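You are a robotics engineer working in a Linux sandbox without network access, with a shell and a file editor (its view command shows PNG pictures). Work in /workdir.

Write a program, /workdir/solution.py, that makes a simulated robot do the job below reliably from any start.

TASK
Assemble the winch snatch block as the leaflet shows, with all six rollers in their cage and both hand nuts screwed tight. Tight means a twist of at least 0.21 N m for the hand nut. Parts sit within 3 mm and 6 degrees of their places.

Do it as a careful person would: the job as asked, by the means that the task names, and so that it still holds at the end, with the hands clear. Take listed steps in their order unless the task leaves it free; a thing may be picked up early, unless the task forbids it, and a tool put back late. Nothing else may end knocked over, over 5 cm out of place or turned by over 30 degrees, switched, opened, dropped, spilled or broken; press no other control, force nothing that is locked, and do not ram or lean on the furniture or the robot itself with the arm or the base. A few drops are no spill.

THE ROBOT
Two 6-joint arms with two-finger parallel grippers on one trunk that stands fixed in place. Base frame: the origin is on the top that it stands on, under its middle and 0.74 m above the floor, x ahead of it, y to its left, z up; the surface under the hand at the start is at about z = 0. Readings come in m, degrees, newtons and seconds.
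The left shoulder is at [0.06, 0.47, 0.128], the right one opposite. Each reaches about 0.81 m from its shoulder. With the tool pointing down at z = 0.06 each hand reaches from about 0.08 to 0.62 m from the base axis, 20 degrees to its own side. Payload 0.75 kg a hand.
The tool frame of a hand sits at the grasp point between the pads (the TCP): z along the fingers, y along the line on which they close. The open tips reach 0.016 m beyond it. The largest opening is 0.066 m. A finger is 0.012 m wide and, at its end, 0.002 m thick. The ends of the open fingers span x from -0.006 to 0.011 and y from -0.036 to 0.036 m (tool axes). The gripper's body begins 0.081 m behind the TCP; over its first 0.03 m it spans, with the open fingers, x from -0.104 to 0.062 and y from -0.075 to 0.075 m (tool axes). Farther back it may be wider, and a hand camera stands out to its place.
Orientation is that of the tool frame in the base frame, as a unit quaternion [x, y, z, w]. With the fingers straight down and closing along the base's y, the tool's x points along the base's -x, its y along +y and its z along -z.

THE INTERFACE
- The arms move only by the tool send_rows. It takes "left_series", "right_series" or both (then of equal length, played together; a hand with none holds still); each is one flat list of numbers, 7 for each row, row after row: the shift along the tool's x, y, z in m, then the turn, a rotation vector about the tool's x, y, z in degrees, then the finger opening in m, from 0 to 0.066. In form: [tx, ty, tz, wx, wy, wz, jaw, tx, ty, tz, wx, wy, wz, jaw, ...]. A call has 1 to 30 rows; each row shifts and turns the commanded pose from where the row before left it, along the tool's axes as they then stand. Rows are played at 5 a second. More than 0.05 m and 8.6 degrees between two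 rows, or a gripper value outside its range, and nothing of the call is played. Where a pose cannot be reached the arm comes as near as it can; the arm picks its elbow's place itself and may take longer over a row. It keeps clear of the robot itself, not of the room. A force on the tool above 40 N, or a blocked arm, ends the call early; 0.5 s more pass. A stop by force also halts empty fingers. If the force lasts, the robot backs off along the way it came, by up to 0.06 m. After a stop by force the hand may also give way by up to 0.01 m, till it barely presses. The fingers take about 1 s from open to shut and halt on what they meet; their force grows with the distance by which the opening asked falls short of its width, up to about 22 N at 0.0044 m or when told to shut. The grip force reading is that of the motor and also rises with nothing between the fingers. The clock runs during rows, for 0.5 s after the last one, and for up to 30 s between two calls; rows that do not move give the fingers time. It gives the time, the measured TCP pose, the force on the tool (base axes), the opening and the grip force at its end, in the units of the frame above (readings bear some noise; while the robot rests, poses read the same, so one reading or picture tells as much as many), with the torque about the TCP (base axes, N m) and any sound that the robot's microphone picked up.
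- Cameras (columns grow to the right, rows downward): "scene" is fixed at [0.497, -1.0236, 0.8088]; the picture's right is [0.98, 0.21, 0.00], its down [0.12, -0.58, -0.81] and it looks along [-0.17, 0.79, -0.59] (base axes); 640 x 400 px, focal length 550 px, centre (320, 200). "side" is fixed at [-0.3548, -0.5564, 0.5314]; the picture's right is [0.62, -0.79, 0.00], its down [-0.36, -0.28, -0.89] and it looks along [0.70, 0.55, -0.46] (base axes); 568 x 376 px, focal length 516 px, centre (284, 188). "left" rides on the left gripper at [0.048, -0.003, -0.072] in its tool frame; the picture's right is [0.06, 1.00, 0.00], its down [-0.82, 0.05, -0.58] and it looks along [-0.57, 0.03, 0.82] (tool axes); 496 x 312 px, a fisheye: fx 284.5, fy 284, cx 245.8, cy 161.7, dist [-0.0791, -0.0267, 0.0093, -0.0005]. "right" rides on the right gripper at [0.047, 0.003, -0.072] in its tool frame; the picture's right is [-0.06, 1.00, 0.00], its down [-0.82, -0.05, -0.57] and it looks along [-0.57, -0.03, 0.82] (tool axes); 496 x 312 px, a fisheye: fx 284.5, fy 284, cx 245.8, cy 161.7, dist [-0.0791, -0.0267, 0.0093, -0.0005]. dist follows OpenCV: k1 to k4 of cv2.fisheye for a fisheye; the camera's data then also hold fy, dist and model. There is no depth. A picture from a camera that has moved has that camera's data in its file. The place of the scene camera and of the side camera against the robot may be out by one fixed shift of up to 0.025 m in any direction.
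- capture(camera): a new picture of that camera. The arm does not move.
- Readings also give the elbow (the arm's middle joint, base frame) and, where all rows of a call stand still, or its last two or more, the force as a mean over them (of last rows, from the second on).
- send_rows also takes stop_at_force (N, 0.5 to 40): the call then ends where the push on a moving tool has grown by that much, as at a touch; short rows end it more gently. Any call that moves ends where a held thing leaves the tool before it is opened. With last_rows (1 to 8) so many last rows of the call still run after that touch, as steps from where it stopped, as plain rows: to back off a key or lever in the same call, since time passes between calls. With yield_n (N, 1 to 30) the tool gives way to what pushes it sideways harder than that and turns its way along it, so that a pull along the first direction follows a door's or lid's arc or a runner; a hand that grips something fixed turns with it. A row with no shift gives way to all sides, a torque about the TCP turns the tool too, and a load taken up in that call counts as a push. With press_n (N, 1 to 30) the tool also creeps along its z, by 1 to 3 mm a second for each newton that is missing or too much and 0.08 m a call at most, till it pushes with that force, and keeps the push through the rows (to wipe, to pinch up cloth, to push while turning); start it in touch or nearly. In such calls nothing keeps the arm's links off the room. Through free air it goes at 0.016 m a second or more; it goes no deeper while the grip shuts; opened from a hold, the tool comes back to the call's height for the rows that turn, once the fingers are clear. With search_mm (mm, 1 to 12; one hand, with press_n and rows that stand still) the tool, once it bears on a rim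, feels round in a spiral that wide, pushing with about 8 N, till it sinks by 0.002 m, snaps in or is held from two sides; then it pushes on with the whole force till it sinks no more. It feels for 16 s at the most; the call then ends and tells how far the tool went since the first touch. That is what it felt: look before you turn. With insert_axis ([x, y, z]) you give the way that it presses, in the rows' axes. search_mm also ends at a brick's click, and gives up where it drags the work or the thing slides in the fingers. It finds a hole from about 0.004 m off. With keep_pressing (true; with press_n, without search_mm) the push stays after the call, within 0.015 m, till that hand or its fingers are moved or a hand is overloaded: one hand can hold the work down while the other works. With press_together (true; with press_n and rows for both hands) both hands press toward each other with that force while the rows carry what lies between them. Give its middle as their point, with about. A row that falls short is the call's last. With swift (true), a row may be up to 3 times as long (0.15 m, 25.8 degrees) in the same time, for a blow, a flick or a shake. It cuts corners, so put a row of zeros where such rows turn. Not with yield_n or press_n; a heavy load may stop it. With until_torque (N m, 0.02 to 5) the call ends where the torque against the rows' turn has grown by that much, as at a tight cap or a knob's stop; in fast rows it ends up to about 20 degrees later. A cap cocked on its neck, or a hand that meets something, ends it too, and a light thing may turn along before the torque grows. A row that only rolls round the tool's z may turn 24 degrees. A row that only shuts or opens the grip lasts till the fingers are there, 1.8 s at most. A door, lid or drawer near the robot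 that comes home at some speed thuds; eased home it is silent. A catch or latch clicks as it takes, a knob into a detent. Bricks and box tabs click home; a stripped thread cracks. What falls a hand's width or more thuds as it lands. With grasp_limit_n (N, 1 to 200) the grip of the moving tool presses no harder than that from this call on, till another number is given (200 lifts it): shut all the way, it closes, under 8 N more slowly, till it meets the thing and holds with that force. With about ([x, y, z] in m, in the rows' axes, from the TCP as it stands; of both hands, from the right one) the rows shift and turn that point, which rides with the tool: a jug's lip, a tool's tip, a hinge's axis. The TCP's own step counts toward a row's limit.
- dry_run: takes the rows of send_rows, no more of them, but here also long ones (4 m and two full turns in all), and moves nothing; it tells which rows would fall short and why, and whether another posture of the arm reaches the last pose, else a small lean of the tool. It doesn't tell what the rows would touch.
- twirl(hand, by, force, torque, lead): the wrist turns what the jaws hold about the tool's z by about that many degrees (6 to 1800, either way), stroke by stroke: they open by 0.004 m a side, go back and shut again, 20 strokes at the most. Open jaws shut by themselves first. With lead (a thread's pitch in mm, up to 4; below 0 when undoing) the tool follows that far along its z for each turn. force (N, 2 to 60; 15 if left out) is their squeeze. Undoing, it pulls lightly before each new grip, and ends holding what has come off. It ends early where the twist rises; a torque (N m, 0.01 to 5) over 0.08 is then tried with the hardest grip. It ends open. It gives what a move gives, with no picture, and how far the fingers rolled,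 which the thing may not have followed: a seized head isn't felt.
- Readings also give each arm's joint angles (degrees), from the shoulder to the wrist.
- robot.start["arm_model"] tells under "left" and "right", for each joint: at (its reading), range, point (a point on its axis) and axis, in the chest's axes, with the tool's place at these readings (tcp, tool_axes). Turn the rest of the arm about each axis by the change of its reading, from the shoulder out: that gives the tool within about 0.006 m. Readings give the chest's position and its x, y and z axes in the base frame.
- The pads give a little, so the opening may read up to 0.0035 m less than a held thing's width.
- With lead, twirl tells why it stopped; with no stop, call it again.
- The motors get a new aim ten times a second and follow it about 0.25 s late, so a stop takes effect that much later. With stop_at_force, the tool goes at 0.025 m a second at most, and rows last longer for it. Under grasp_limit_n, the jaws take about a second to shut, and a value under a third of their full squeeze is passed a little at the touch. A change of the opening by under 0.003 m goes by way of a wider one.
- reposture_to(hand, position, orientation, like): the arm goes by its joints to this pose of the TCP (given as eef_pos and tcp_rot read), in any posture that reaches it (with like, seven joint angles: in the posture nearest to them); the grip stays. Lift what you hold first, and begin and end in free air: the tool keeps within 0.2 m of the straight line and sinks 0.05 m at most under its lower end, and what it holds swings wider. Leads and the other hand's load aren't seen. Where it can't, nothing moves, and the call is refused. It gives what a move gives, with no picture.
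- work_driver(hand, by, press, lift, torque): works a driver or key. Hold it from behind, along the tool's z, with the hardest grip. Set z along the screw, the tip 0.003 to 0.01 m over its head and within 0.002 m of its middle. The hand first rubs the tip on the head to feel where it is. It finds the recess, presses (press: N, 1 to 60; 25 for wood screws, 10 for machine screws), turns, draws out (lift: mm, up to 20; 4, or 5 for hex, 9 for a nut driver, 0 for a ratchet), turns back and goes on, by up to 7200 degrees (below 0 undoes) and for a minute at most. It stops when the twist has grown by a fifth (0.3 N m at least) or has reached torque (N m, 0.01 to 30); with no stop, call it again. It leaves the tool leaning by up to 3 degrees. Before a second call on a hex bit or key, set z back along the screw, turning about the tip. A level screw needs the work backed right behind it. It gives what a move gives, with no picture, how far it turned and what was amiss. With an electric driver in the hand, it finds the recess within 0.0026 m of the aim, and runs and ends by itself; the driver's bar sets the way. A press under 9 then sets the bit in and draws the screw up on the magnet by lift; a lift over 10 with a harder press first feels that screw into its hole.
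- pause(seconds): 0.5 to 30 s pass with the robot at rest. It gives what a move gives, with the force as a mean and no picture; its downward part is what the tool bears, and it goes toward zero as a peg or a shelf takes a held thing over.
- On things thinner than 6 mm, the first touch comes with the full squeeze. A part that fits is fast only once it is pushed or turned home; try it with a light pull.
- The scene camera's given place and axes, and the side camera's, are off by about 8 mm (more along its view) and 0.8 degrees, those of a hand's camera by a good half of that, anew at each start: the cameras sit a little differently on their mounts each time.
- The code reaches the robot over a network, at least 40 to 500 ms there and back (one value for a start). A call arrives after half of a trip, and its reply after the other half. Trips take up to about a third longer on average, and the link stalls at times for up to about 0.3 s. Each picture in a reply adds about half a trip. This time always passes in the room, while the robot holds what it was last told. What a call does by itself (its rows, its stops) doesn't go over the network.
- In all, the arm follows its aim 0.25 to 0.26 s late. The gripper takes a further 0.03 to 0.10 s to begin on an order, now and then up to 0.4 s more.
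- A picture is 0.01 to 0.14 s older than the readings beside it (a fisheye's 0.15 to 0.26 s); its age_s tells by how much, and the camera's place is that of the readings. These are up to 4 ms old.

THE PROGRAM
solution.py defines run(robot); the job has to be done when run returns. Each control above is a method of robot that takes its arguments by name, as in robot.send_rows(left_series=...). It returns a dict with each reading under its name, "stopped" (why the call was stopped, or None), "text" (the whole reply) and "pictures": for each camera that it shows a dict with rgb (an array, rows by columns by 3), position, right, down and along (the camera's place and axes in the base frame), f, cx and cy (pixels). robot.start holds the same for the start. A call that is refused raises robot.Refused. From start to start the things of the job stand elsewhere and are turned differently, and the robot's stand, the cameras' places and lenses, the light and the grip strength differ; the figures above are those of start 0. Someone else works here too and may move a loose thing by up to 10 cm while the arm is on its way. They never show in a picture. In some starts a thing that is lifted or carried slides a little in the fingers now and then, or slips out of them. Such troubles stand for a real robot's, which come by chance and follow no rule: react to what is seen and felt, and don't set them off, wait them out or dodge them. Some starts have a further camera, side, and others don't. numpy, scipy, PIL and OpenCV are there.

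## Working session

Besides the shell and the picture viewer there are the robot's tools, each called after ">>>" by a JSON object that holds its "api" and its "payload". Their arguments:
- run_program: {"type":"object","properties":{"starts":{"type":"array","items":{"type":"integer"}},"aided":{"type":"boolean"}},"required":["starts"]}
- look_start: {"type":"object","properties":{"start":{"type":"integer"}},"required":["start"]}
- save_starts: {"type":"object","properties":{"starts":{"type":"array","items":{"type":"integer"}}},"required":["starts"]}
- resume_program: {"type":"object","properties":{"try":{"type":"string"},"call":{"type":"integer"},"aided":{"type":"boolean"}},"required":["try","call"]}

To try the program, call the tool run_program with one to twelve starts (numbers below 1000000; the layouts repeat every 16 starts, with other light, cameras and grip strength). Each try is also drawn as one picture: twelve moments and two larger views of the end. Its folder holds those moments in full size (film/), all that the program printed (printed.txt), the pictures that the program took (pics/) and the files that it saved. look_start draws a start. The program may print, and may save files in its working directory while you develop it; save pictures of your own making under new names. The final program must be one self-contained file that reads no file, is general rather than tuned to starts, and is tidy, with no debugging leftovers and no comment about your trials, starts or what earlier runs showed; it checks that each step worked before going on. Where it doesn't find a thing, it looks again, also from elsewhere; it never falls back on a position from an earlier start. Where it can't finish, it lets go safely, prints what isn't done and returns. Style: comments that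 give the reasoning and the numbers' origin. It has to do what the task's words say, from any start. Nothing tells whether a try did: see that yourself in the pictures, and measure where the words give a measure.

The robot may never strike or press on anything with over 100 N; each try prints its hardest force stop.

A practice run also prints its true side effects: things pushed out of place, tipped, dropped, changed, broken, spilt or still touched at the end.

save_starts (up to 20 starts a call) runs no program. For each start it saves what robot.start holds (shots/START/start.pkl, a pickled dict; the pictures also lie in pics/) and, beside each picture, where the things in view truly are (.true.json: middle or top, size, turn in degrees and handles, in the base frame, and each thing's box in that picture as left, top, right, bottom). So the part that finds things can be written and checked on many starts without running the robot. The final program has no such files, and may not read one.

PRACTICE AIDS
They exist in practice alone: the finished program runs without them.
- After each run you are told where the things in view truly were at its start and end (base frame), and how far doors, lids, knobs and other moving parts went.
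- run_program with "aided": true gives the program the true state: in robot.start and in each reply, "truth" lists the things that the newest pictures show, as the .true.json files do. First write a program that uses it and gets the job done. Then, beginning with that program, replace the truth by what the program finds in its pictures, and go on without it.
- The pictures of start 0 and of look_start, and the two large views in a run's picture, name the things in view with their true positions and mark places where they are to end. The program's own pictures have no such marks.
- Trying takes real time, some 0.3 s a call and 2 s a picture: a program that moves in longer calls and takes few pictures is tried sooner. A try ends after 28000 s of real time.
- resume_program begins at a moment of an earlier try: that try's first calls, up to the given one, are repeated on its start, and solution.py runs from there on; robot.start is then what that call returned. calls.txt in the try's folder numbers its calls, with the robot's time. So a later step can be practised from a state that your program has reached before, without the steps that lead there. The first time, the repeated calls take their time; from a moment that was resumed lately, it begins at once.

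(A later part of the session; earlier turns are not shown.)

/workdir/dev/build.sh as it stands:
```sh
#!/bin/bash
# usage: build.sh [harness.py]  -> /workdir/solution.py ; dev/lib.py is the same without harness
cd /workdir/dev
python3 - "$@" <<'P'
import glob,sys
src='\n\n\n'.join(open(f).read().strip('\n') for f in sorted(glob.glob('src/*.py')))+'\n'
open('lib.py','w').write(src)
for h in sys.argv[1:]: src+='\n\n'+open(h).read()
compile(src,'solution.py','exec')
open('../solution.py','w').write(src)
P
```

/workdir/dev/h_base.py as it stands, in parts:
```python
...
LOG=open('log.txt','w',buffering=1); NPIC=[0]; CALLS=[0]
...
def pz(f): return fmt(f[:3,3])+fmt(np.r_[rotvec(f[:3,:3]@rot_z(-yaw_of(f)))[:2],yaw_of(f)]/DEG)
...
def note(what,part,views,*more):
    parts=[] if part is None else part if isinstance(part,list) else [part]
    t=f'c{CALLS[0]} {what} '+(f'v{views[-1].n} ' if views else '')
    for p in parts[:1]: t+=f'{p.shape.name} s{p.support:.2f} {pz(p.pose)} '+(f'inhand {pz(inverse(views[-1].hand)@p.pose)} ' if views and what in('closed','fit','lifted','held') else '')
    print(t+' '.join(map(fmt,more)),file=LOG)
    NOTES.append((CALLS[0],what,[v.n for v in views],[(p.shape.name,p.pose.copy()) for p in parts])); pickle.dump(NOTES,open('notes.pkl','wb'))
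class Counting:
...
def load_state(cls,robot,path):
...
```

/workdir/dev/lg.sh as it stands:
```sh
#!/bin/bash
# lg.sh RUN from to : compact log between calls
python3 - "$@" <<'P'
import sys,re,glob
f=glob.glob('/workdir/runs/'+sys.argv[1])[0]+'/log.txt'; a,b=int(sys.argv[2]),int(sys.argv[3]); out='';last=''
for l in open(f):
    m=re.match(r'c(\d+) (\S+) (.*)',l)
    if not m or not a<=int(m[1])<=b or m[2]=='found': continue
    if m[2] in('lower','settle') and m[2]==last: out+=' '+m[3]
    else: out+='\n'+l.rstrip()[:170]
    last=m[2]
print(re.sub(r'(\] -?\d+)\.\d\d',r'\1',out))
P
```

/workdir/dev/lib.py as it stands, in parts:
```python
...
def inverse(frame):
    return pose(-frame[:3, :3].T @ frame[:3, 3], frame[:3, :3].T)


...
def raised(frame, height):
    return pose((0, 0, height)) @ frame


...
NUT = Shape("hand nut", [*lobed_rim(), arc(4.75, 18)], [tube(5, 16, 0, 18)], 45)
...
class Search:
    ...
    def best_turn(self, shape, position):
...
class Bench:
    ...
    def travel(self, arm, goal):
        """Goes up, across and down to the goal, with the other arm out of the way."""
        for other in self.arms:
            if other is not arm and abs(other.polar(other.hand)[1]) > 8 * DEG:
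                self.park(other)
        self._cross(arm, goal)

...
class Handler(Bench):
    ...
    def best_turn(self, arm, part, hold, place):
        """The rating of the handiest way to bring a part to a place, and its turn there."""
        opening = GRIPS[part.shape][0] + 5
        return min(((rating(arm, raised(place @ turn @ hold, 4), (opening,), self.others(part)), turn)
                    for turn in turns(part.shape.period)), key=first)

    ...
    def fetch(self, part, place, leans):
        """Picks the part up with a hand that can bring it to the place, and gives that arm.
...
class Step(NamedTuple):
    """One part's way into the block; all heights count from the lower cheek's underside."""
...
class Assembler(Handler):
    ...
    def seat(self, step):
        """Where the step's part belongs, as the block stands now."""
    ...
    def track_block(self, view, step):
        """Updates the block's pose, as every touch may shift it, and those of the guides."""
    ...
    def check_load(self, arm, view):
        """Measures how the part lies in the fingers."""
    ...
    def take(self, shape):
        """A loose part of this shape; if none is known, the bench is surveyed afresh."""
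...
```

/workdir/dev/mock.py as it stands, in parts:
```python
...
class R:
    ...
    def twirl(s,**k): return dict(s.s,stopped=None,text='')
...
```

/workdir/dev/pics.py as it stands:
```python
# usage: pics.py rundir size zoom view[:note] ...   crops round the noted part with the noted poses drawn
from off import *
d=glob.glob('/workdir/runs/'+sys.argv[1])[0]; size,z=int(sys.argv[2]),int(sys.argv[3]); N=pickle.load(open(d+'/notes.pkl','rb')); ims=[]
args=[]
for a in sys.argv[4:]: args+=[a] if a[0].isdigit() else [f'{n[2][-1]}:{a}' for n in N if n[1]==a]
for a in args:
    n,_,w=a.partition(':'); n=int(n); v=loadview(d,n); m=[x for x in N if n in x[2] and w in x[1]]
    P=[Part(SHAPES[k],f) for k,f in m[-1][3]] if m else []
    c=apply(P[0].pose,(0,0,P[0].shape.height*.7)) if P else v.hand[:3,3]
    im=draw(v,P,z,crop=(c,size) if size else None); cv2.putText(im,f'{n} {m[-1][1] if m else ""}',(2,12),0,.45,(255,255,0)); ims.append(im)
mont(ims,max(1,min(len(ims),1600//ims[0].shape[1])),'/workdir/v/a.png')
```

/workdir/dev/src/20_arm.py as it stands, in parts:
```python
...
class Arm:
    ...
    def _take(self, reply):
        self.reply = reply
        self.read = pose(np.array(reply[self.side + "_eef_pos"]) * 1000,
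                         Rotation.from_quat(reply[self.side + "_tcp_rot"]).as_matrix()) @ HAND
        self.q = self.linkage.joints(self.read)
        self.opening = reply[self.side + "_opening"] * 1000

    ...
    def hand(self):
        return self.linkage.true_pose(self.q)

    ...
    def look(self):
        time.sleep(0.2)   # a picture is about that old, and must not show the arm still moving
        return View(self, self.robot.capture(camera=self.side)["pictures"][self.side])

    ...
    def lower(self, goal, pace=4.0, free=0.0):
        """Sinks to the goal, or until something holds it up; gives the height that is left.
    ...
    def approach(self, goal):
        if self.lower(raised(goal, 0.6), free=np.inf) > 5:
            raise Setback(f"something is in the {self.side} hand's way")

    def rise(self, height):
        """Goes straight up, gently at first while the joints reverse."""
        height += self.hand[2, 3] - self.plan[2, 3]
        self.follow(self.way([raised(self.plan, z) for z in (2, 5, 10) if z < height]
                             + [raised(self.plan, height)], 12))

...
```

>>> {"api": "run_program", "payload": {"starts": [0,1,2,3,12,14]}}

```text
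start 0: the program ran to its end; ended at 1000 s after 679 calls; force stops 0; side effects: none; picture: runs/016_start0/film.png
truly, at the start (base frame, m): lower cheek middle [0.198, 0.082, 0.031], turned -149.0 degrees; thrust washer middle [0.333, -0.133, 0.014], turned -90.0 degrees; thrust washer middle [0.333, -0.211, 0.014], turned -90.0 degrees; inner race middle [0.492, -0.219, 0.015], turned 173.0 degrees; rope sheave middle [0.303, 0.397, 0.015], turned -90.0 degrees; roller cage middle [0.421, 0.131, 0.01], turned 149.0 degrees; steel roller middle [0.456, -0.124, 0.014], turned -21.0 degrees; steel roller middle [0.321, -0.062, 0.01], turned -143.0 degrees; steel roller middle [0.322, -0.307, 0.014], turned 67.0 degrees; steel roller middle [0.196, -0.268, 0.01], turned -83.0 degrees; steel roller middle [0.222, -0.065, 0.01], turned -144.0 degrees; steel roller middle [0.299, -0.36, 0.01], turned -139.0 degrees; spacer bush middle [0.134, -0.269, 0.015], turned -171.0 degrees; anchor eye middle [0.12, -0.16, 0.008], turned -143.0 degrees; upper cheek middle [0.437, 0.354, 0.024], turned -90.0 degrees; hand nut middle [0.57, -0.202, 0.009], turned 167.0 degrees
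truly, at the end (base frame, m): lower cheek middle [0.198, 0.082, 0.031], turned -149.0 degrees; thrust washer middle [0.232, 0.101, 0.036], turned -104.0 degrees; thrust washer middle [0.232, 0.102, 0.01], turned -29.0 degrees; inner race middle [0.232, 0.102, 0.023], turned -130.0 degrees; rope sheave middle [0.233, 0.102, 0.023], turned -134.0 degrees; roller cage middle [0.233, 0.102, 0.022], turned 152.0 degrees; steel roller middle [0.251, 0.092, 0.024], turned 57.0 degrees; steel roller middle [0.215, 0.09, 0.024], turned -169.0 degrees; steel roller middle [0.233, 0.081, 0.024], turned 51.0 degrees; steel roller middle [0.213, 0.113, 0.024], turned 14.0 degrees; steel roller middle [0.232, 0.125, 0.024], turned -154.0 degrees; steel roller middle [0.252, 0.113, 0.024], turned 8.0 degrees; spacer bush middle [0.151, 0.053, 0.023], turned -162.0 degrees; anchor eye middle [0.12, 0.035, 0.015], turned -149.0 degrees; upper cheek middle [0.207, 0.086, 0.05], turned -149.0 degrees; hand nut middle [0.57, -0.202, 0.009], turned 167.0 degrees

start 1: the program ran to its end; ended at 851 s after 524 calls; force stops 0; side effects: none; picture: runs/016_start1/film.png
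truly, at the start (base frame, m): lower cheek middle [0.242, 0.11, 0.031], turned 14.0 degrees; thrust washer middle [0.333, -0.133, 0.014], turned -90.0 degrees; thrust washer middle [0.333, -0.211, 0.014], turned -90.0 degrees; inner race middle [0.625, -0.188, 0.011], turned 90.0 degrees; rope sheave middle [0.3, 0.401, 0.015], turned -91.0 degrees; roller cage middle [0.445, 0.144, 0.01], turned -150.0 degrees; steel roller middle [0.493, -0.127, 0.014], turned -105.0 degrees; steel roller middle [0.404, -0.247, 0.014], turned 69.0 degrees; steel roller middle [0.179, -0.279, 0.01], turned 33.0 degrees; steel roller middle [0.456, -0.004, 0.01], turned -126.0 degrees; steel roller middle [0.303, -0.057, 0.01], turned -43.0 degrees; steel roller middle [0.187, -0.369, 0.01], turned 76.0 degrees; spacer bush middle [0.628, -0.258, 0.015], turned 166.0 degrees; anchor eye middle [0.469, -0.206, 0.012], turned -90.0 degrees; upper cheek middle [0.434, 0.357, 0.024], turned -91.0 degrees; hand nut middle [0.442, 0.048, 0.009], turned 16.0 degrees
truly, at the end (base frame, m): lower cheek middle [0.242, 0.11, 0.031], turned 14.0 degrees; thrust washer middle [0.165, -0.003, 0.002], turned -115.0 degrees; thrust washer middle [0.205, 0.1, 0.01], turned -91.0 degrees; inner race middle [0.205, 0.1, 0.023], turned -120.0 degrees; rope sheave middle [0.205, 0.101, 0.023], turned -136.0 degrees; roller cage middle [0.205, 0.101, 0.022], turned -106.0 degrees; steel roller middle [0.19, 0.117, 0.024], turned 5.0 degrees; steel roller middle [0.455, -0.375, 0.01], turned 54.0 degrees; steel roller middle [0.179, -0.279, 0.01], turned 33.0 degrees; steel roller middle [0.211, 0.122, 0.024], turned -172.0 degrees; steel roller middle [0.227, 0.107, 0.024], turned 115.0 degrees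; steel roller middle [0.187, -0.369, 0.01], turned 76.0 degrees; spacer bush middle [0.628, -0.258, 0.015], turned 166.0 degrees; anchor eye middle [0.469, -0.206, 0.012], turned -90.0 degrees; upper cheek middle [0.434, 0.357, 0.024], turned -91.0 degrees; hand nut middle [0.442, 0.048, 0.009], turned 16.0 degrees
HARNESS CAUGHT LookupError: the roller would not go in

start 2: the program ran to its end; ended at 1461 s after 729 calls; force stops 0; side effects: none; picture: runs/016_start2/film.png
truly, at the start (base frame, m): lower cheek middle [0.301, 0.083, 0.031], turned -100.0 degrees; thrust washer middle [0.333, -0.133, 0.014], turned -90.0 degrees; thrust washer middle [0.333, -0.211, 0.014], turned -90.0 degrees; inner race middle [0.43, -0.034, 0.011], turned 90.0 degrees; rope sheave middle [0.291, 0.385, 0.015], turned -89.0 degrees; roller cage middle [0.451, 0.102, 0.01], turned 83.0 degrees; steel roller middle [0.574, -0.237, 0.01], turned -124.0 degrees; steel roller middle [0.485, -0.301, 0.014], turned -4.0 degrees; steel roller middle [0.197, -0.131, 0.01], turned 97.0 degrees; steel roller middle [0.181, 0.055, 0.01], turned 176.0 degrees; steel roller middle [0.228, -0.157, 0.01], turned -6.0 degrees; steel roller middle [0.326, -0.379, 0.01], turned 169.0 degrees; spacer bush middle [0.418, 0.177, 0.015], turned 161.0 degrees; anchor eye middle [0.469, -0.206, 0.012], turned -90.0 degrees; upper cheek middle [0.504, 0.371, 0.024], turned -1.0 degrees; hand nut middle [0.176, -0.276, 0.009], turned -124.0 degrees
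truly, at the end (base frame, m): lower cheek middle [0.3, 0.084, 0.031], turned -100.0 degrees; thrust washer middle [0.395, 0.265, 0.006], turned -65.0 degrees; thrust washer middle [0.307, 0.121, 0.01], turned -39.0 degrees; inner race middle [0.306, 0.122, 0.023], turned -147.0 degrees; rope sheave middle [0.307, 0.122, 0.023], turned -129.0 degrees; roller cage middle [0.307, 0.122, 0.022], turned 142.0 degrees; steel roller middle [0.327, 0.129, 0.024], turned 71.0 degrees; steel roller middle [0.288, 0.136, 0.024], turned 6.0 degrees; steel roller middle [0.323, 0.108, 0.024], turned 132.0 degrees; steel roller middle [0.309, 0.144, 0.024], turned 145.0 degrees; steel roller middle [0.286, 0.113, 0.024], turned -167.0 degrees; steel roller middle [0.305, 0.099, 0.024], turned -138.0 degrees; spacer bush middle [0.418, 0.177, 0.015], turned 161.0 degrees; anchor eye middle [0.469, -0.206, 0.012], turned -90.0 degrees; upper cheek middle [0.507, 0.373, 0.024], turned -1.0 degrees; hand nut middle [0.176, -0.276, 0.009], turned -124.0 degrees
HARNESS CAUGHT LookupError: the washer would not go in

start 3: the program ran to its end; ended at 1118 s after 759 calls; force stops 0; side effects: none; picture: runs/016_start3/film.png
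truly, at the start (base frame, m): lower cheek middle [0.335, 0.09, 0.031], turned -91.0 degrees; thrust washer middle [0.333, -0.133, 0.014], turned -90.0 degrees; thrust washer middle [0.333, -0.211, 0.014], turned -90.0 degrees; inner race middle [0.478, -0.018, 0.011], turned -174.0 degrees; rope sheave middle [0.297, 0.342, 0.015], turned -89.0 degrees; roller cage middle [0.213, 0.106, 0.01], turned -101.0 degrees; steel roller middle [0.445, 0.106, 0.01], turned 69.0 degrees; steel roller middle [0.462, -0.311, 0.014], turned -32.0 degrees; steel roller middle [0.224, -0.013, 0.01], turned 63.0 degrees; steel roller middle [0.33, -0.286, 0.014], turned 121.0 degrees; steel roller middle [0.324, -0.315, 0.014], turned -41.0 degrees; steel roller middle [0.192, -0.092, 0.01], turned -38.0 degrees; spacer bush middle [0.467, -0.1, 0.019], turned -101.0 degrees; anchor eye middle [0.457, -0.191, 0.012], turned -136.0 degrees; upper cheek middle [0.429, 0.366, 0.024], turned -89.0 degrees; hand nut middle [0.471, 0.061, 0.009], turned 110.0 degrees
truly, at the end (base frame, m): lower cheek middle [0.335, 0.09, 0.031], turned -91.0 degrees; thrust washer middle [0.336, 0.129, 0.036], turned -90.0 degrees; thrust washer middle [0.336, 0.129, 0.01], turned -15.0 degrees; inner race middle [0.336, 0.13, 0.023], turned 164.0 degrees; rope sheave middle [0.336, 0.129, 0.023], turned -105.0 degrees; roller cage middle [0.336, 0.129, 0.022], turned -90.0 degrees; steel roller middle [0.317, 0.118, 0.024], turned -1.0 degrees; steel roller middle [0.317, 0.14, 0.024], turned 145.0 degrees; steel roller middle [0.355, 0.119, 0.024], turned 91.0 degrees; steel roller middle [0.337, 0.107, 0.024], turned 113.0 degrees; steel roller middle [0.337, 0.151, 0.024], turned 43.0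 degrees; steel roller middle [0.356, 0.14, 0.024], turned -20.0 degrees; spacer bush middle [0.334, 0.035, 0.023], turned -97.0 degrees; anchor eye middle [0.331, 0.0, 0.015], turned -96.0 degrees; upper cheek middle [0.335, 0.099, 0.05], turned -90.0 degrees; hand nut middle [0.471, 0.061, 0.009], turned 110.0 degrees

start 12: the program ran to its end; ended at 1162 s after 797 calls; force stops 0; side effects: none; picture: runs/016_start12/film.png
truly, at the start (base frame, m): lower cheek middle [0.394, 0.052, 0.031], turned -100.0 degrees; thrust washer middle [0.333, -0.133, 0.014], turned -90.0 degrees; thrust washer middle [0.333, -0.211, 0.014], turned -90.0 degrees; inner race middle [0.458, -0.191, 0.015], turned -101.0 degrees; rope sheave middle [0.303, 0.397, 0.015], turned -90.0 degrees; roller cage middle [0.197, 0.154, 0.01], turned -126.0 degrees; steel roller middle [0.503, 0.128, 0.01], turned 70.0 degrees; steel roller middle [0.27, -0.095, 0.014], turned 170.0 degrees; steel roller middle [0.502, -0.03, 0.01], turned 131.0 degrees; steel roller middle [0.175, -0.292, 0.01], turned 84.0 degrees; steel roller middle [0.48, -0.361, 0.01], turned -75.0 degrees; steel roller middle [0.462, -0.312, 0.014], turned 28.0 degrees; spacer bush middle [0.196, -0.15, 0.015], turned 115.0 degrees; anchor eye middle [0.568, -0.258, 0.008], turned -84.0 degrees; upper cheek middle [0.437, 0.354, 0.024], turned -90.0 degrees; hand nut middle [0.399, -0.238, 0.013], turned -139.0 degrees
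truly, at the end (base frame, m): lower cheek middle [0.395, 0.052, 0.031], turned -100.0 degrees; thrust washer middle [0.402, 0.09, 0.036], turned -85.0 degrees; thrust washer middle [0.401, 0.091, 0.01], turned -11.0 degrees; inner race middle [0.402, 0.09, 0.023], turned 6.0 degrees; rope sheave middle [0.402, 0.09, 0.023], turned -130.0 degrees; roller cage middle [0.402, 0.09, 0.022], turned -100.0 degrees; steel roller middle [0.422, 0.098, 0.024], turned -101.0 degrees; steel roller middle [0.381, 0.082, 0.024], turned -131.0 degrees; steel roller middle [0.399, 0.068, 0.024], turned -73.0 degrees; steel roller middle [0.42, 0.077, 0.024], turned 136.0 degrees; steel roller middle [0.406, 0.112, 0.024], turned 19.0 degrees; spacer bush middle [0.384, -0.004, 0.023], turned 165.0 degrees; anchor eye middle [0.378, -0.039, 0.018], turned -100.0 degrees; upper cheek middle [0.397, 0.06, 0.05], turned -100.0 degrees; hand nut middle [0.399, -0.238, 0.013], turned -139.0 degrees; hand nut middle [0.217, -0.009, 0.009], turned -49.0 degrees

start 14: the program ran to its end; ended at 991 s after 591 calls; force stops 0; side effects: none; picture: runs/016_start14/film.png
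truly, at the start (base frame, m): lower cheek middle [0.318, 0.13, 0.031], turned 176.0 degrees; thrust washer middle [0.333, -0.133, 0.014], turned -90.0 degrees; thrust washer middle [0.333, -0.211, 0.014], turned -90.0 degrees; inner race middle [0.315, -0.067, 0.011], turned 173.0 degrees; rope sheave middle [0.302, 0.415, 0.015], turned -91.0 degrees; roller cage middle [0.266, 0.312, 0.014], turned -11.0 degrees; steel roller middle [0.315, -0.404, 0.01], turned -71.0 degrees; steel roller middle [0.098, -0.144, 0.01], turned 161.0 degrees; steel roller middle [0.188, -0.097, 0.01], turned -8.0 degrees; steel roller middle [0.217, -0.006, 0.01], turned -15.0 degrees; steel roller middle [0.465, -0.063, 0.006], turned -176.0 degrees; steel roller middle [0.444, -0.158, 0.014], turned -81.0 degrees; spacer bush middle [0.403, -0.199, 0.019], turned -87.0 degrees; anchor eye middle [0.463, -0.258, 0.012], turned 93.0 degrees; upper cheek middle [0.436, 0.371, 0.024], turned -91.0 degrees; hand nut middle [0.421, -0.419, 0.009], turned -164.0 degrees
truly, at the end (base frame, m): lower cheek middle [0.318, 0.13, 0.031], turned 176.0 degrees; thrust washer middle [0.333, -0.133, 0.014], turned -90.0 degrees; thrust washer middle [0.357, 0.128, 0.01], turned -2.0 degrees; inner race middle [0.357, 0.127, 0.023], turned -149.0 degrees; rope sheave middle [0.357, 0.128, 0.023], turned -139.0 degrees; roller cage middle [0.358, 0.128, 0.022], turned -66.0 degrees; steel roller middle [0.38, 0.125, 0.024], turned -11.0 degrees; steel roller middle [0.335, 0.13, 0.024], turned -141.0 degrees; steel roller middle [0.344, 0.11, 0.024], turned 103.0 degrees; steel roller middle [0.367, 0.107, 0.024], turned -3.0 degrees; steel roller middle [0.465, -0.063, 0.006], turned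 -176.0 degrees; steel roller middle [0.371, 0.146, 0.024], turned -43.0 degrees; spacer bush middle [0.403, -0.199, 0.019], turned -87.0 degrees; anchor eye middle [0.463, -0.258, 0.012], turned 93.0 degrees; upper cheek middle [0.436, 0.371, 0.024], turned -91.0 degrees; hand nut middle [0.421, -0.419, 0.009], turned -164.0 degrees
HARNESS CAUGHT LookupError: no roller is to be seen
```

```bash
cd /workdir
for s in 0 1 2 3 12 14; do echo == $s; grep -E "SHORT .* [1-9] [0-9.]+$|!!|SETB|STATE s14" runs/016_start$s/log.txt | cut -c1-130; done; cat > dev/h_nut.py <<'E'
def main(robot):
    R=Counting(robot); d=STATE
    import io,base64,zlib
    open('st.pkl','wb').write(zlib.decompress(base64.b64decode(d)))
    b=load_state(Assembler,R,'st.pkl')
    for stud,lead in ((MAIN_STUD,1.5),(STUD_2,3)):
        step=Step(NUT,(*stud,44),63); part=b.take(NUT)
        arm=b.fetch(part,raised(b.seat(step),10),[0])
        arm.held=arm.held@inverse(b.best_turn(arm,part,inverse(arm.held),b.seat(step))[1])
        at=lambda h:raised(b.seat(step),h-44)@inverse(arm.held)
        b.travel(arm,at(100)); arm.approach(at(76))
        v=arm.look(); b.check_load(arm,v); b.track_block(v,step)
        arm.lower(at(55),pace=3)
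        note('NUTZ',None,[],(arm.hand@arm.held)[2,3]); arm.look()
        for k in range(5):
            r=R.twirl(hand=arm.side,by=(360,720,1440,1440,1440)[k],lead=lead,torque=0.3); arm._take(r)
            print(r['text'],file=LOG); print({k:v for k,v in r.items() if not k.startswith(('left','right','text','chest'))},file=LOG)
            note('twirled',None,[],pz(inverse(b.seat(step))@arm.hand@arm.held),arm.opening); v=arm.look()
            if 'twist' in r['text']: break
        arm.aim,arm.plan,arm.load=arm.read,arm.hand,None; arm.jaw=50; arm.rise(50); arm.look()
E
cat > dev/withstate.sh <<'E'
#!/bin/bash
# withstate.sh RUN TAG harness... : embeds a saved state
python3 -c "
import base64,zlib,sys
open('/workdir/dev/h_state.py','w').write('STATE=%r\n'%base64.b64encode(zlib.compress(open('/workdir/runs/$1/state_$2.pkl','rb').read())))"
grep "STATE $2 " /workdir/runs/$1/log.txt; shift; shift; /workdir/dev/build.sh h_base.py h_state.py "$@"
E
chmod +x dev/withstate.sh; dev/withstate.sh 016_start3 s14 h_nut.py; tail -2 runs/016_start3/calls.txt | cut -c1-200
```

```text
== 0
c679 STATE s14 cpu 76
== 1
c93 !! send_rows stopped in row 8 (left hand): the held thing left the tool; the commanded pose is now the measured one | clock: 1
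c93 SETBACK the left arm stopped: stopped in row 8 (left hand): the held thing left the tool; the commanded pose is now the measur
c449 SETBACK the roller has slipped
c473 !! send_rows None | clock: 734.8 / right hand out of reach, approached as far as the arm can: row 12 (row 12: the arm would m
c473 SETBACK the right arm stopped: pose out of reach
c487 !! send_rows None | clock: 769.9 / right hand out of reach, approached as far as the arm can: row 2 (row 2: the arm would mee
c487 SETBACK the right arm stopped: pose out of reach
c500 !! send_rows None | clock: 799.8 / right hand out of reach, approached as far as the arm can: row 2 (row 2: the arm would mee
c500 SETBACK the right arm stopped: pose out of reach
c513 !! send_rows None | clock: 830.3 / right hand out of reach, approached as far as the arm can: row 2 (row 2: the arm would mee
c513 SETBACK the right arm stopped: pose out of reach
== 2
c160 SETBACK the inner race is not where it was
c632 SETBACK the fingers met something on their way round the washer
c653 SETBACK the fingers met something on their way round the washer
c674 SETBACK the fingers met something on their way round the washer
c696 SETBACK the fingers met something on their way round the washer
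c718 SETBACK the fingers met something on their way round the washer
== 3
c686 SHORT eye 1 37.78
c693 SHORT eye 2 36.53
c700 SHORT eye 3 35.27
c706 SHORT eye 4 35.36
c716 SHORT eye 5 21.42
c759 STATE s14 cpu 84
== 12
c133 !! send_rows stopped in row 8 (left hand): the held thing left the tool; the commanded pose is now the measured one | clock: 
c133 SETBACK the left arm stopped: stopped in row 8 (left hand): the held thing left the tool; the commanded pose is now the measu
c797 STATE s14 cpu 81
== 14
c252 SETBACK the roller has slipped
c759 STATE s14 cpu 84
758 1118.0 s send_rows
759 1118.3 s capture
```

>>> {"api": "resume_program", "payload": {"try": "016_start3", "call": 759}}

```text
start 3: the program ran to its end; ended at 1665 s after 114 calls; force stops 0; side effects: block cover is still touched; block nut0 is still touched; picture: runs/017_start3/film.png
truly, at the start (base frame, m): lower cheek middle [0.335, 0.09, 0.031], turned -91.0 degrees; thrust washer middle [0.333, -0.133, 0.014], turned -90.0 degrees; thrust washer middle [0.333, -0.211, 0.014], turned -90.0 degrees; inner race middle [0.478, -0.018, 0.011], turned -174.0 degrees; rope sheave middle [0.297, 0.342, 0.015], turned -89.0 degrees; roller cage middle [0.213, 0.106, 0.01], turned -101.0 degrees; steel roller middle [0.445, 0.106, 0.01], turned 69.0 degrees; steel roller middle [0.462, -0.311, 0.014], turned -32.0 degrees; steel roller middle [0.224, -0.013, 0.01], turned 63.0 degrees; steel roller middle [0.33, -0.286, 0.014], turned 121.0 degrees; steel roller middle [0.324, -0.315, 0.014], turned -41.0 degrees; steel roller middle [0.192, -0.092, 0.01], turned -38.0 degrees; spacer bush middle [0.467, -0.1, 0.019], turned -101.0 degrees; anchor eye middle [0.457, -0.191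, 0.012], turned -136.0 degrees; upper cheek middle [0.429, 0.366, 0.024], turned -89.0 degrees; hand nut middle [0.471, 0.061, 0.009], turned 110.0 degrees
truly, at the end (base frame, m): lower cheek middle [0.335, 0.09, 0.031], turned -91.0 degrees; thrust washer middle [0.335, 0.13, 0.037], turned -90.0 degrees; thrust washer middle [0.336, 0.129, 0.01], turned -15.0 degrees; inner race middle [0.336, 0.13, 0.023], turned 164.0 degrees; rope sheave middle [0.335, 0.129, 0.023], turned -105.0 degrees; roller cage middle [0.336, 0.129, 0.022], turned -90.0 degrees; steel roller middle [0.316, 0.118, 0.024], turned -1.0 degrees; steel roller middle [0.317, 0.14, 0.024], turned 145.0 degrees; steel roller middle [0.355, 0.119, 0.024], turned 91.0 degrees; steel roller middle [0.337, 0.107, 0.024], turned 113.0 degrees; steel roller middle [0.336, 0.151, 0.024], turned 43.0 degrees; steel roller middle [0.355, 0.14, 0.024], turned -20.0 degrees; spacer bush middle [0.334, 0.035, 0.023], turned -97.0 degrees; anchor eye middle [0.331, 0.0, 0.015], turned -96.0 degrees; upper cheek middle [0.335, 0.1, 0.051], turned -90.0 degrees; hand nut middle [0.334, 0.034, 0.06], turned 14.0 degrees
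HARNESS CAUGHT <run_path>.Setback: the left arm cannot reach a place
```

```bash
cd /workdir; ls runs | tail -2; grep -vE "^(right_|chest|left_elbow)" runs/017_start3/log.txt | grep -vE " lower \[" | cut -c1-330 | head -90
```

```text
016_start3
017_start3
c759 pick hand nut s0.62 [105.2 -286.6 -0.6][-0.0 0.0 16.8] right 1.88 185.36 0.00
c762 sighted v112 hand nut s0.62 [104.8 -285.6 -0.7][-0.0 0.0 17.0] 
c767 sighted v113 hand nut s0.58 [105.2 -286.0 -0.8][-0.0 -0.0 17.2] 
c775 closed [4.2 0.0 -2.8][0.6 -0.6 -67.4] 31.20
c788 setdown hand nut s0.58 [132.2 64.4 -1.0][-0.3 -0.9 -42.5] -1.04
c788 pick hand nut s0.58 [132.2 64.4 0.0][0.0 0.0 -42.5] left 3.51 408.75 0.00
c791 sighted v114 hand nut s0.67 [131.5 64.9 -0.1][-0.0 -0.0 -40.9] 
c796 sighted v115 hand nut s0.69 [133.1 63.9 -1.0][0.0 0.0 -41.7] 
c804 closed [3.8 -0.1 -2.7][-1.7 -0.6 22.6] 31.20
c810 held v116 hand nut s0.52 [334.6 126.5 76.7][1.1 -0.8 -90.9] inhand [4.0 -0.2 -2.7][-1.7 -0.6 -23.2] 31.20 0.67 [-1.9 0.1 1.3 -0.0 3.1 -0.1]
c810 block v116 lower cheek s0.66 [334.7 126.3 -0.3][-0.0 0.0 -89.7] 
c819 NUTZ 52.86
c821 !! twirl None | clock: 1247.7 / fingers rolled: 360.0 / strokes: 5
clock: 1247.7
left_eef_pos: [0.3337, 0.1199, 0.0759]
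left_tcp_rot: [0.991, -0.124, 0.044, -0.011]
left_wrist_force: [0.2, 0.0, 0.7]
left_mean force: [0.66, -0.13, 1.81]
left_torque: [0.04, 0.06, 0.05]
left_opening: 0.0485
left_grip_force: 0.0
left_joint angles: [54.0, 20.0, 0.0, 92.6, -5.0, 65.1, -138.2]
fingers rolled: 360.0
strokes: 5
{'stopped': None, 'clock': 1247.7, 'fingers rolled': 360.0, 'strokes': 5, 'pictures': {}}
c821 twirled [1.6 1.8 12.6][2.9 3.4 -126.9] 48.50
c823 !! twirl None | clock: 1314.7 / fingers rolled: 481.0 / strokes: 5
clock: 1314.7
left_eef_pos: [0.327, 0.1237, 0.0763]
left_tcp_rot: [0.978, -0.203, 0.042, -0.012]
left_wrist_force: [2.4, -2.1, -0.7]
left_mean force: [3.01, -3.55, -0.14]
left_torque: [-0.24, -0.1, -0.04]
left_opening: 0.066
left_grip_force: 0.1
left_joint angles: [54.3, 18.6, 0.0, 94.6, -4.7, 64.2, -147.2]
fingers rolled: 481.0
strokes: 5
{'stopped': None, 'clock': 1314.7, 'fingers rolled': 481.0, 'strokes': 5, 'pictures': {}}
c823 twirled [-2.2 -4.9 13.0][3.1 3.1 -136.1] 66.00
c825 !! twirl None | clock: 1416.4 / fingers rolled: 114.0 / strokes: 5
clock: 1416.4
left_eef_pos: [0.3338, 0.12, 0.073]
left_tcp_rot: [0.973, -0.224, 0.046, -0.017]
left_wrist_force: [-0.9, 0.3, 2.1]
left_mean force: [0.65, 0.18, 2.06]
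left_torque: [0.06, -0.03, 0.02]
left_opening: 0.0655
left_grip_force: 0.0
left_joint angles: [54.2, 20.0, 0.0, 93.1, -5.5, 64.3, -149.4]
fingers rolled: 114.0
strokes: 5
{'stopped': None, 'clock': 1416.4, 'fingers rolled': 114.0, 'strokes': 5, 'pictures': {}}
c825 twirled [1.3 2.1 9.7][3.7 3.5 -138.5] 65.50
c827 !! twirl None | clock: 1480.2 / fingers rolled: 336.0 / strokes: 7
clock: 1480.2
left_eef_pos: [0.3329, 0.1216, 0.0732]
left_tcp_rot: [0.979, -0.201, 0.038, -0.017]
left_wrist_force: [0.3, -0.2, -0.7]
left_mean force: [0.46, -0.31, -0.4]
left_torque: [-0.14, -0.06, 0.02]
left_opening: 0.0465
left_grip_force: 0.1
left_joint angles: [53.9, 20.1, 0.0, 92.8, -4.9, 65.1, -147.3]
fingers rolled: 336.0
strokes: 7
{'stopped': None, 'clock': 1480.2, 'fingers rolled': 336.0, 'strokes': 7, 'pictures': {}}
c827 twirled [-0.3 0.8 10.0][2.7 3.8 -135.8] 46.50
c829 !! twirl the arm has no room for the strokes | clock: 1537.3 / fingers rolled: 3.0 / strokes: 3 / stopped: the arm has no room for the strokes
clock: 1537.3
left_eef_pos: [0.3341, 0.1188, 0.0601]
left_tcp_rot: [0.897, -0.44, 0.031, -0.035]
left_wrist_force: [-0.3, 0.9, 4.1]
left_torque: [-0.03, 0.17, 0.09]
left_opening: 0.0307
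left_grip_force: 12.2
left_joint angles: [54.3, 22.1, 0.0, 92.4, -5.8, 64.3, -175.5]
fingers rolled: 3.0
strokes: 3
stopped: the arm has no room for the strokes
{'stopped': 'the arm has no room for the strokes', 'clock': 1537.3, 'fingers rolled': 3.0, 'strokes': 3, 'pictures': {}}
c829 twirled [1.9 2.4 -3.0][3.9 4.6 -164.9] 30.70
c832 pick hand nut s0.54 [470.7 59.9 -0.1][-0.0 -0.0 44.0] left 7.78 581.86 0.00
c834 sighted v124 hand nut s0.60 [471.8 58.9 -0.2][-0.0 -0.1 44.4] 
c838 sighted v125 hand nut s0.65 [471.7 59.1 -0.0][-0.0 -0.0 43.2] 
c847 closed [3.9 0.1 -2.5][0.2 0.4 -156.7] 31.20
c854 held v126 hand nut s0.55 [335.5 31.3 76.2][0.4 0.4 -90.8] inhand [4.2 0.1 -2.3][0.3 0.3 -22.0] 31.20 0.64 [0.3 0.3 0.2 -0.0 2.5 -1.4]
c854 block v126 lower cheek s0.46 [334.1 126.4 -0.3][-0.0 0.0 -90.4] 
c862 NUTZ 54.17
c864 !! twirl the grip shut on nothing | clock: 1653.7 / fingers rolled: 188.0 / strokes: 4 / stopped: the grip shut on nothing
```

```bash
cd /workdir && dev/lg.sh 017_start3 806 820 | cut -c1-300; dev/lg.sh 017_start3 855 862 | cut -c1-300; grep -E "twirl" runs/017_start3/log.txt | tail -10 | cut -c1-170; ./py dev/pics.py 017_start3 0 1 116 117 118 119 120 121 122 123 126 127 128 132
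```

```text
c807 lower [-0.1 -0.8 -9.3] 3 [0.0 -0.8 -3.0] 4 [0.8 -0.6 -0.4] 3
c810 held v116 hand nut s0.52 [334.6 126.5 76.7][1.1 -0.8 -90.9] inhand [4.0 -0.2 -2.7][-1.7 -0.6 -23.2] 31 0.67 [-1.9 0.1 1.3 -0.0 3.1 -0.1]
c810 block v116 lower cheek s0.66 [334.7 126.3 -0.3][-0.0 0.0 -89.7]
c811 lower [0.2 0.1 -19.0] 3 [0.2 0.2 -15.7] 3 [0.1 -0.6 -12.7] 3 [0.2 -0.6 -9.7] 2 [0.2 0.0 -6.4] 4 [-1.4 -0.0 -5.1] 5 [-1.8 0.2 -2.3] 4 [-1.9 0.1 -0.9] 4 [-1.6 -0.3 1.9] 1
c819 NUTZ 52.86

c855 lower [-0.1 -0.2 -18.4] 1 [0.5 0.4 -13.0] 3 [0.7 0.5 -10.8] -0 [-0.0 -0.3 -9.3] 3 [-0.3 -0.4 -7.0] 2 [-0.5 -0.4 -4.2] 4 [0.1 -0.2 -0.8] 2 [0.3 -0.2 0.6] 3
c862 NUTZ 54.17
c864 !! twirl the grip shut on nothing | clock: 1653.7 / fingers rolled: 188.0 / strokes: 4 / stopped: the grip shut on nothing
c864 twirled [5.5 -2.3 -4.1][-0.9 0.8 -166.3] 38.20
c866 !! twirl the jaws are shut, and hold nothing | clock: 1656.3 / fingers rolled: 0.0 / strokes: 0 / stopped: the jaws are shut, and hold nothing
c866 twirled [5.7 -2.3 -4.1][-0.9 0.7 -166.3] 38.20
c868 !! twirl the jaws are shut, and hold nothing | clock: 1658.9 / fingers rolled: 0.0 / strokes: 0 / stopped: the jaws are shut, and hold nothing
c868 twirled [5.7 -2.3 -4.1][-0.9 0.7 -166.3] 38.00
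c870 !! twirl the jaws are shut, and hold nothing | clock: 1661.5 / fingers rolled: 0.0 / strokes: 0 / stopped: the jaws are shut, and hold nothing
c870 twirled [5.7 -2.2 -4.1][-0.9 0.7 -166.3] 38.00
c872 !! twirl the jaws are shut, and hold nothing | clock: 1664.1 / fingers rolled: 0.0 / strokes: 0 / stopped: the jaws are shut, and hold nothing
c872 twirled [5.6 -2.3 -4.1][-1.0 0.9 -166.3] 38.00
```

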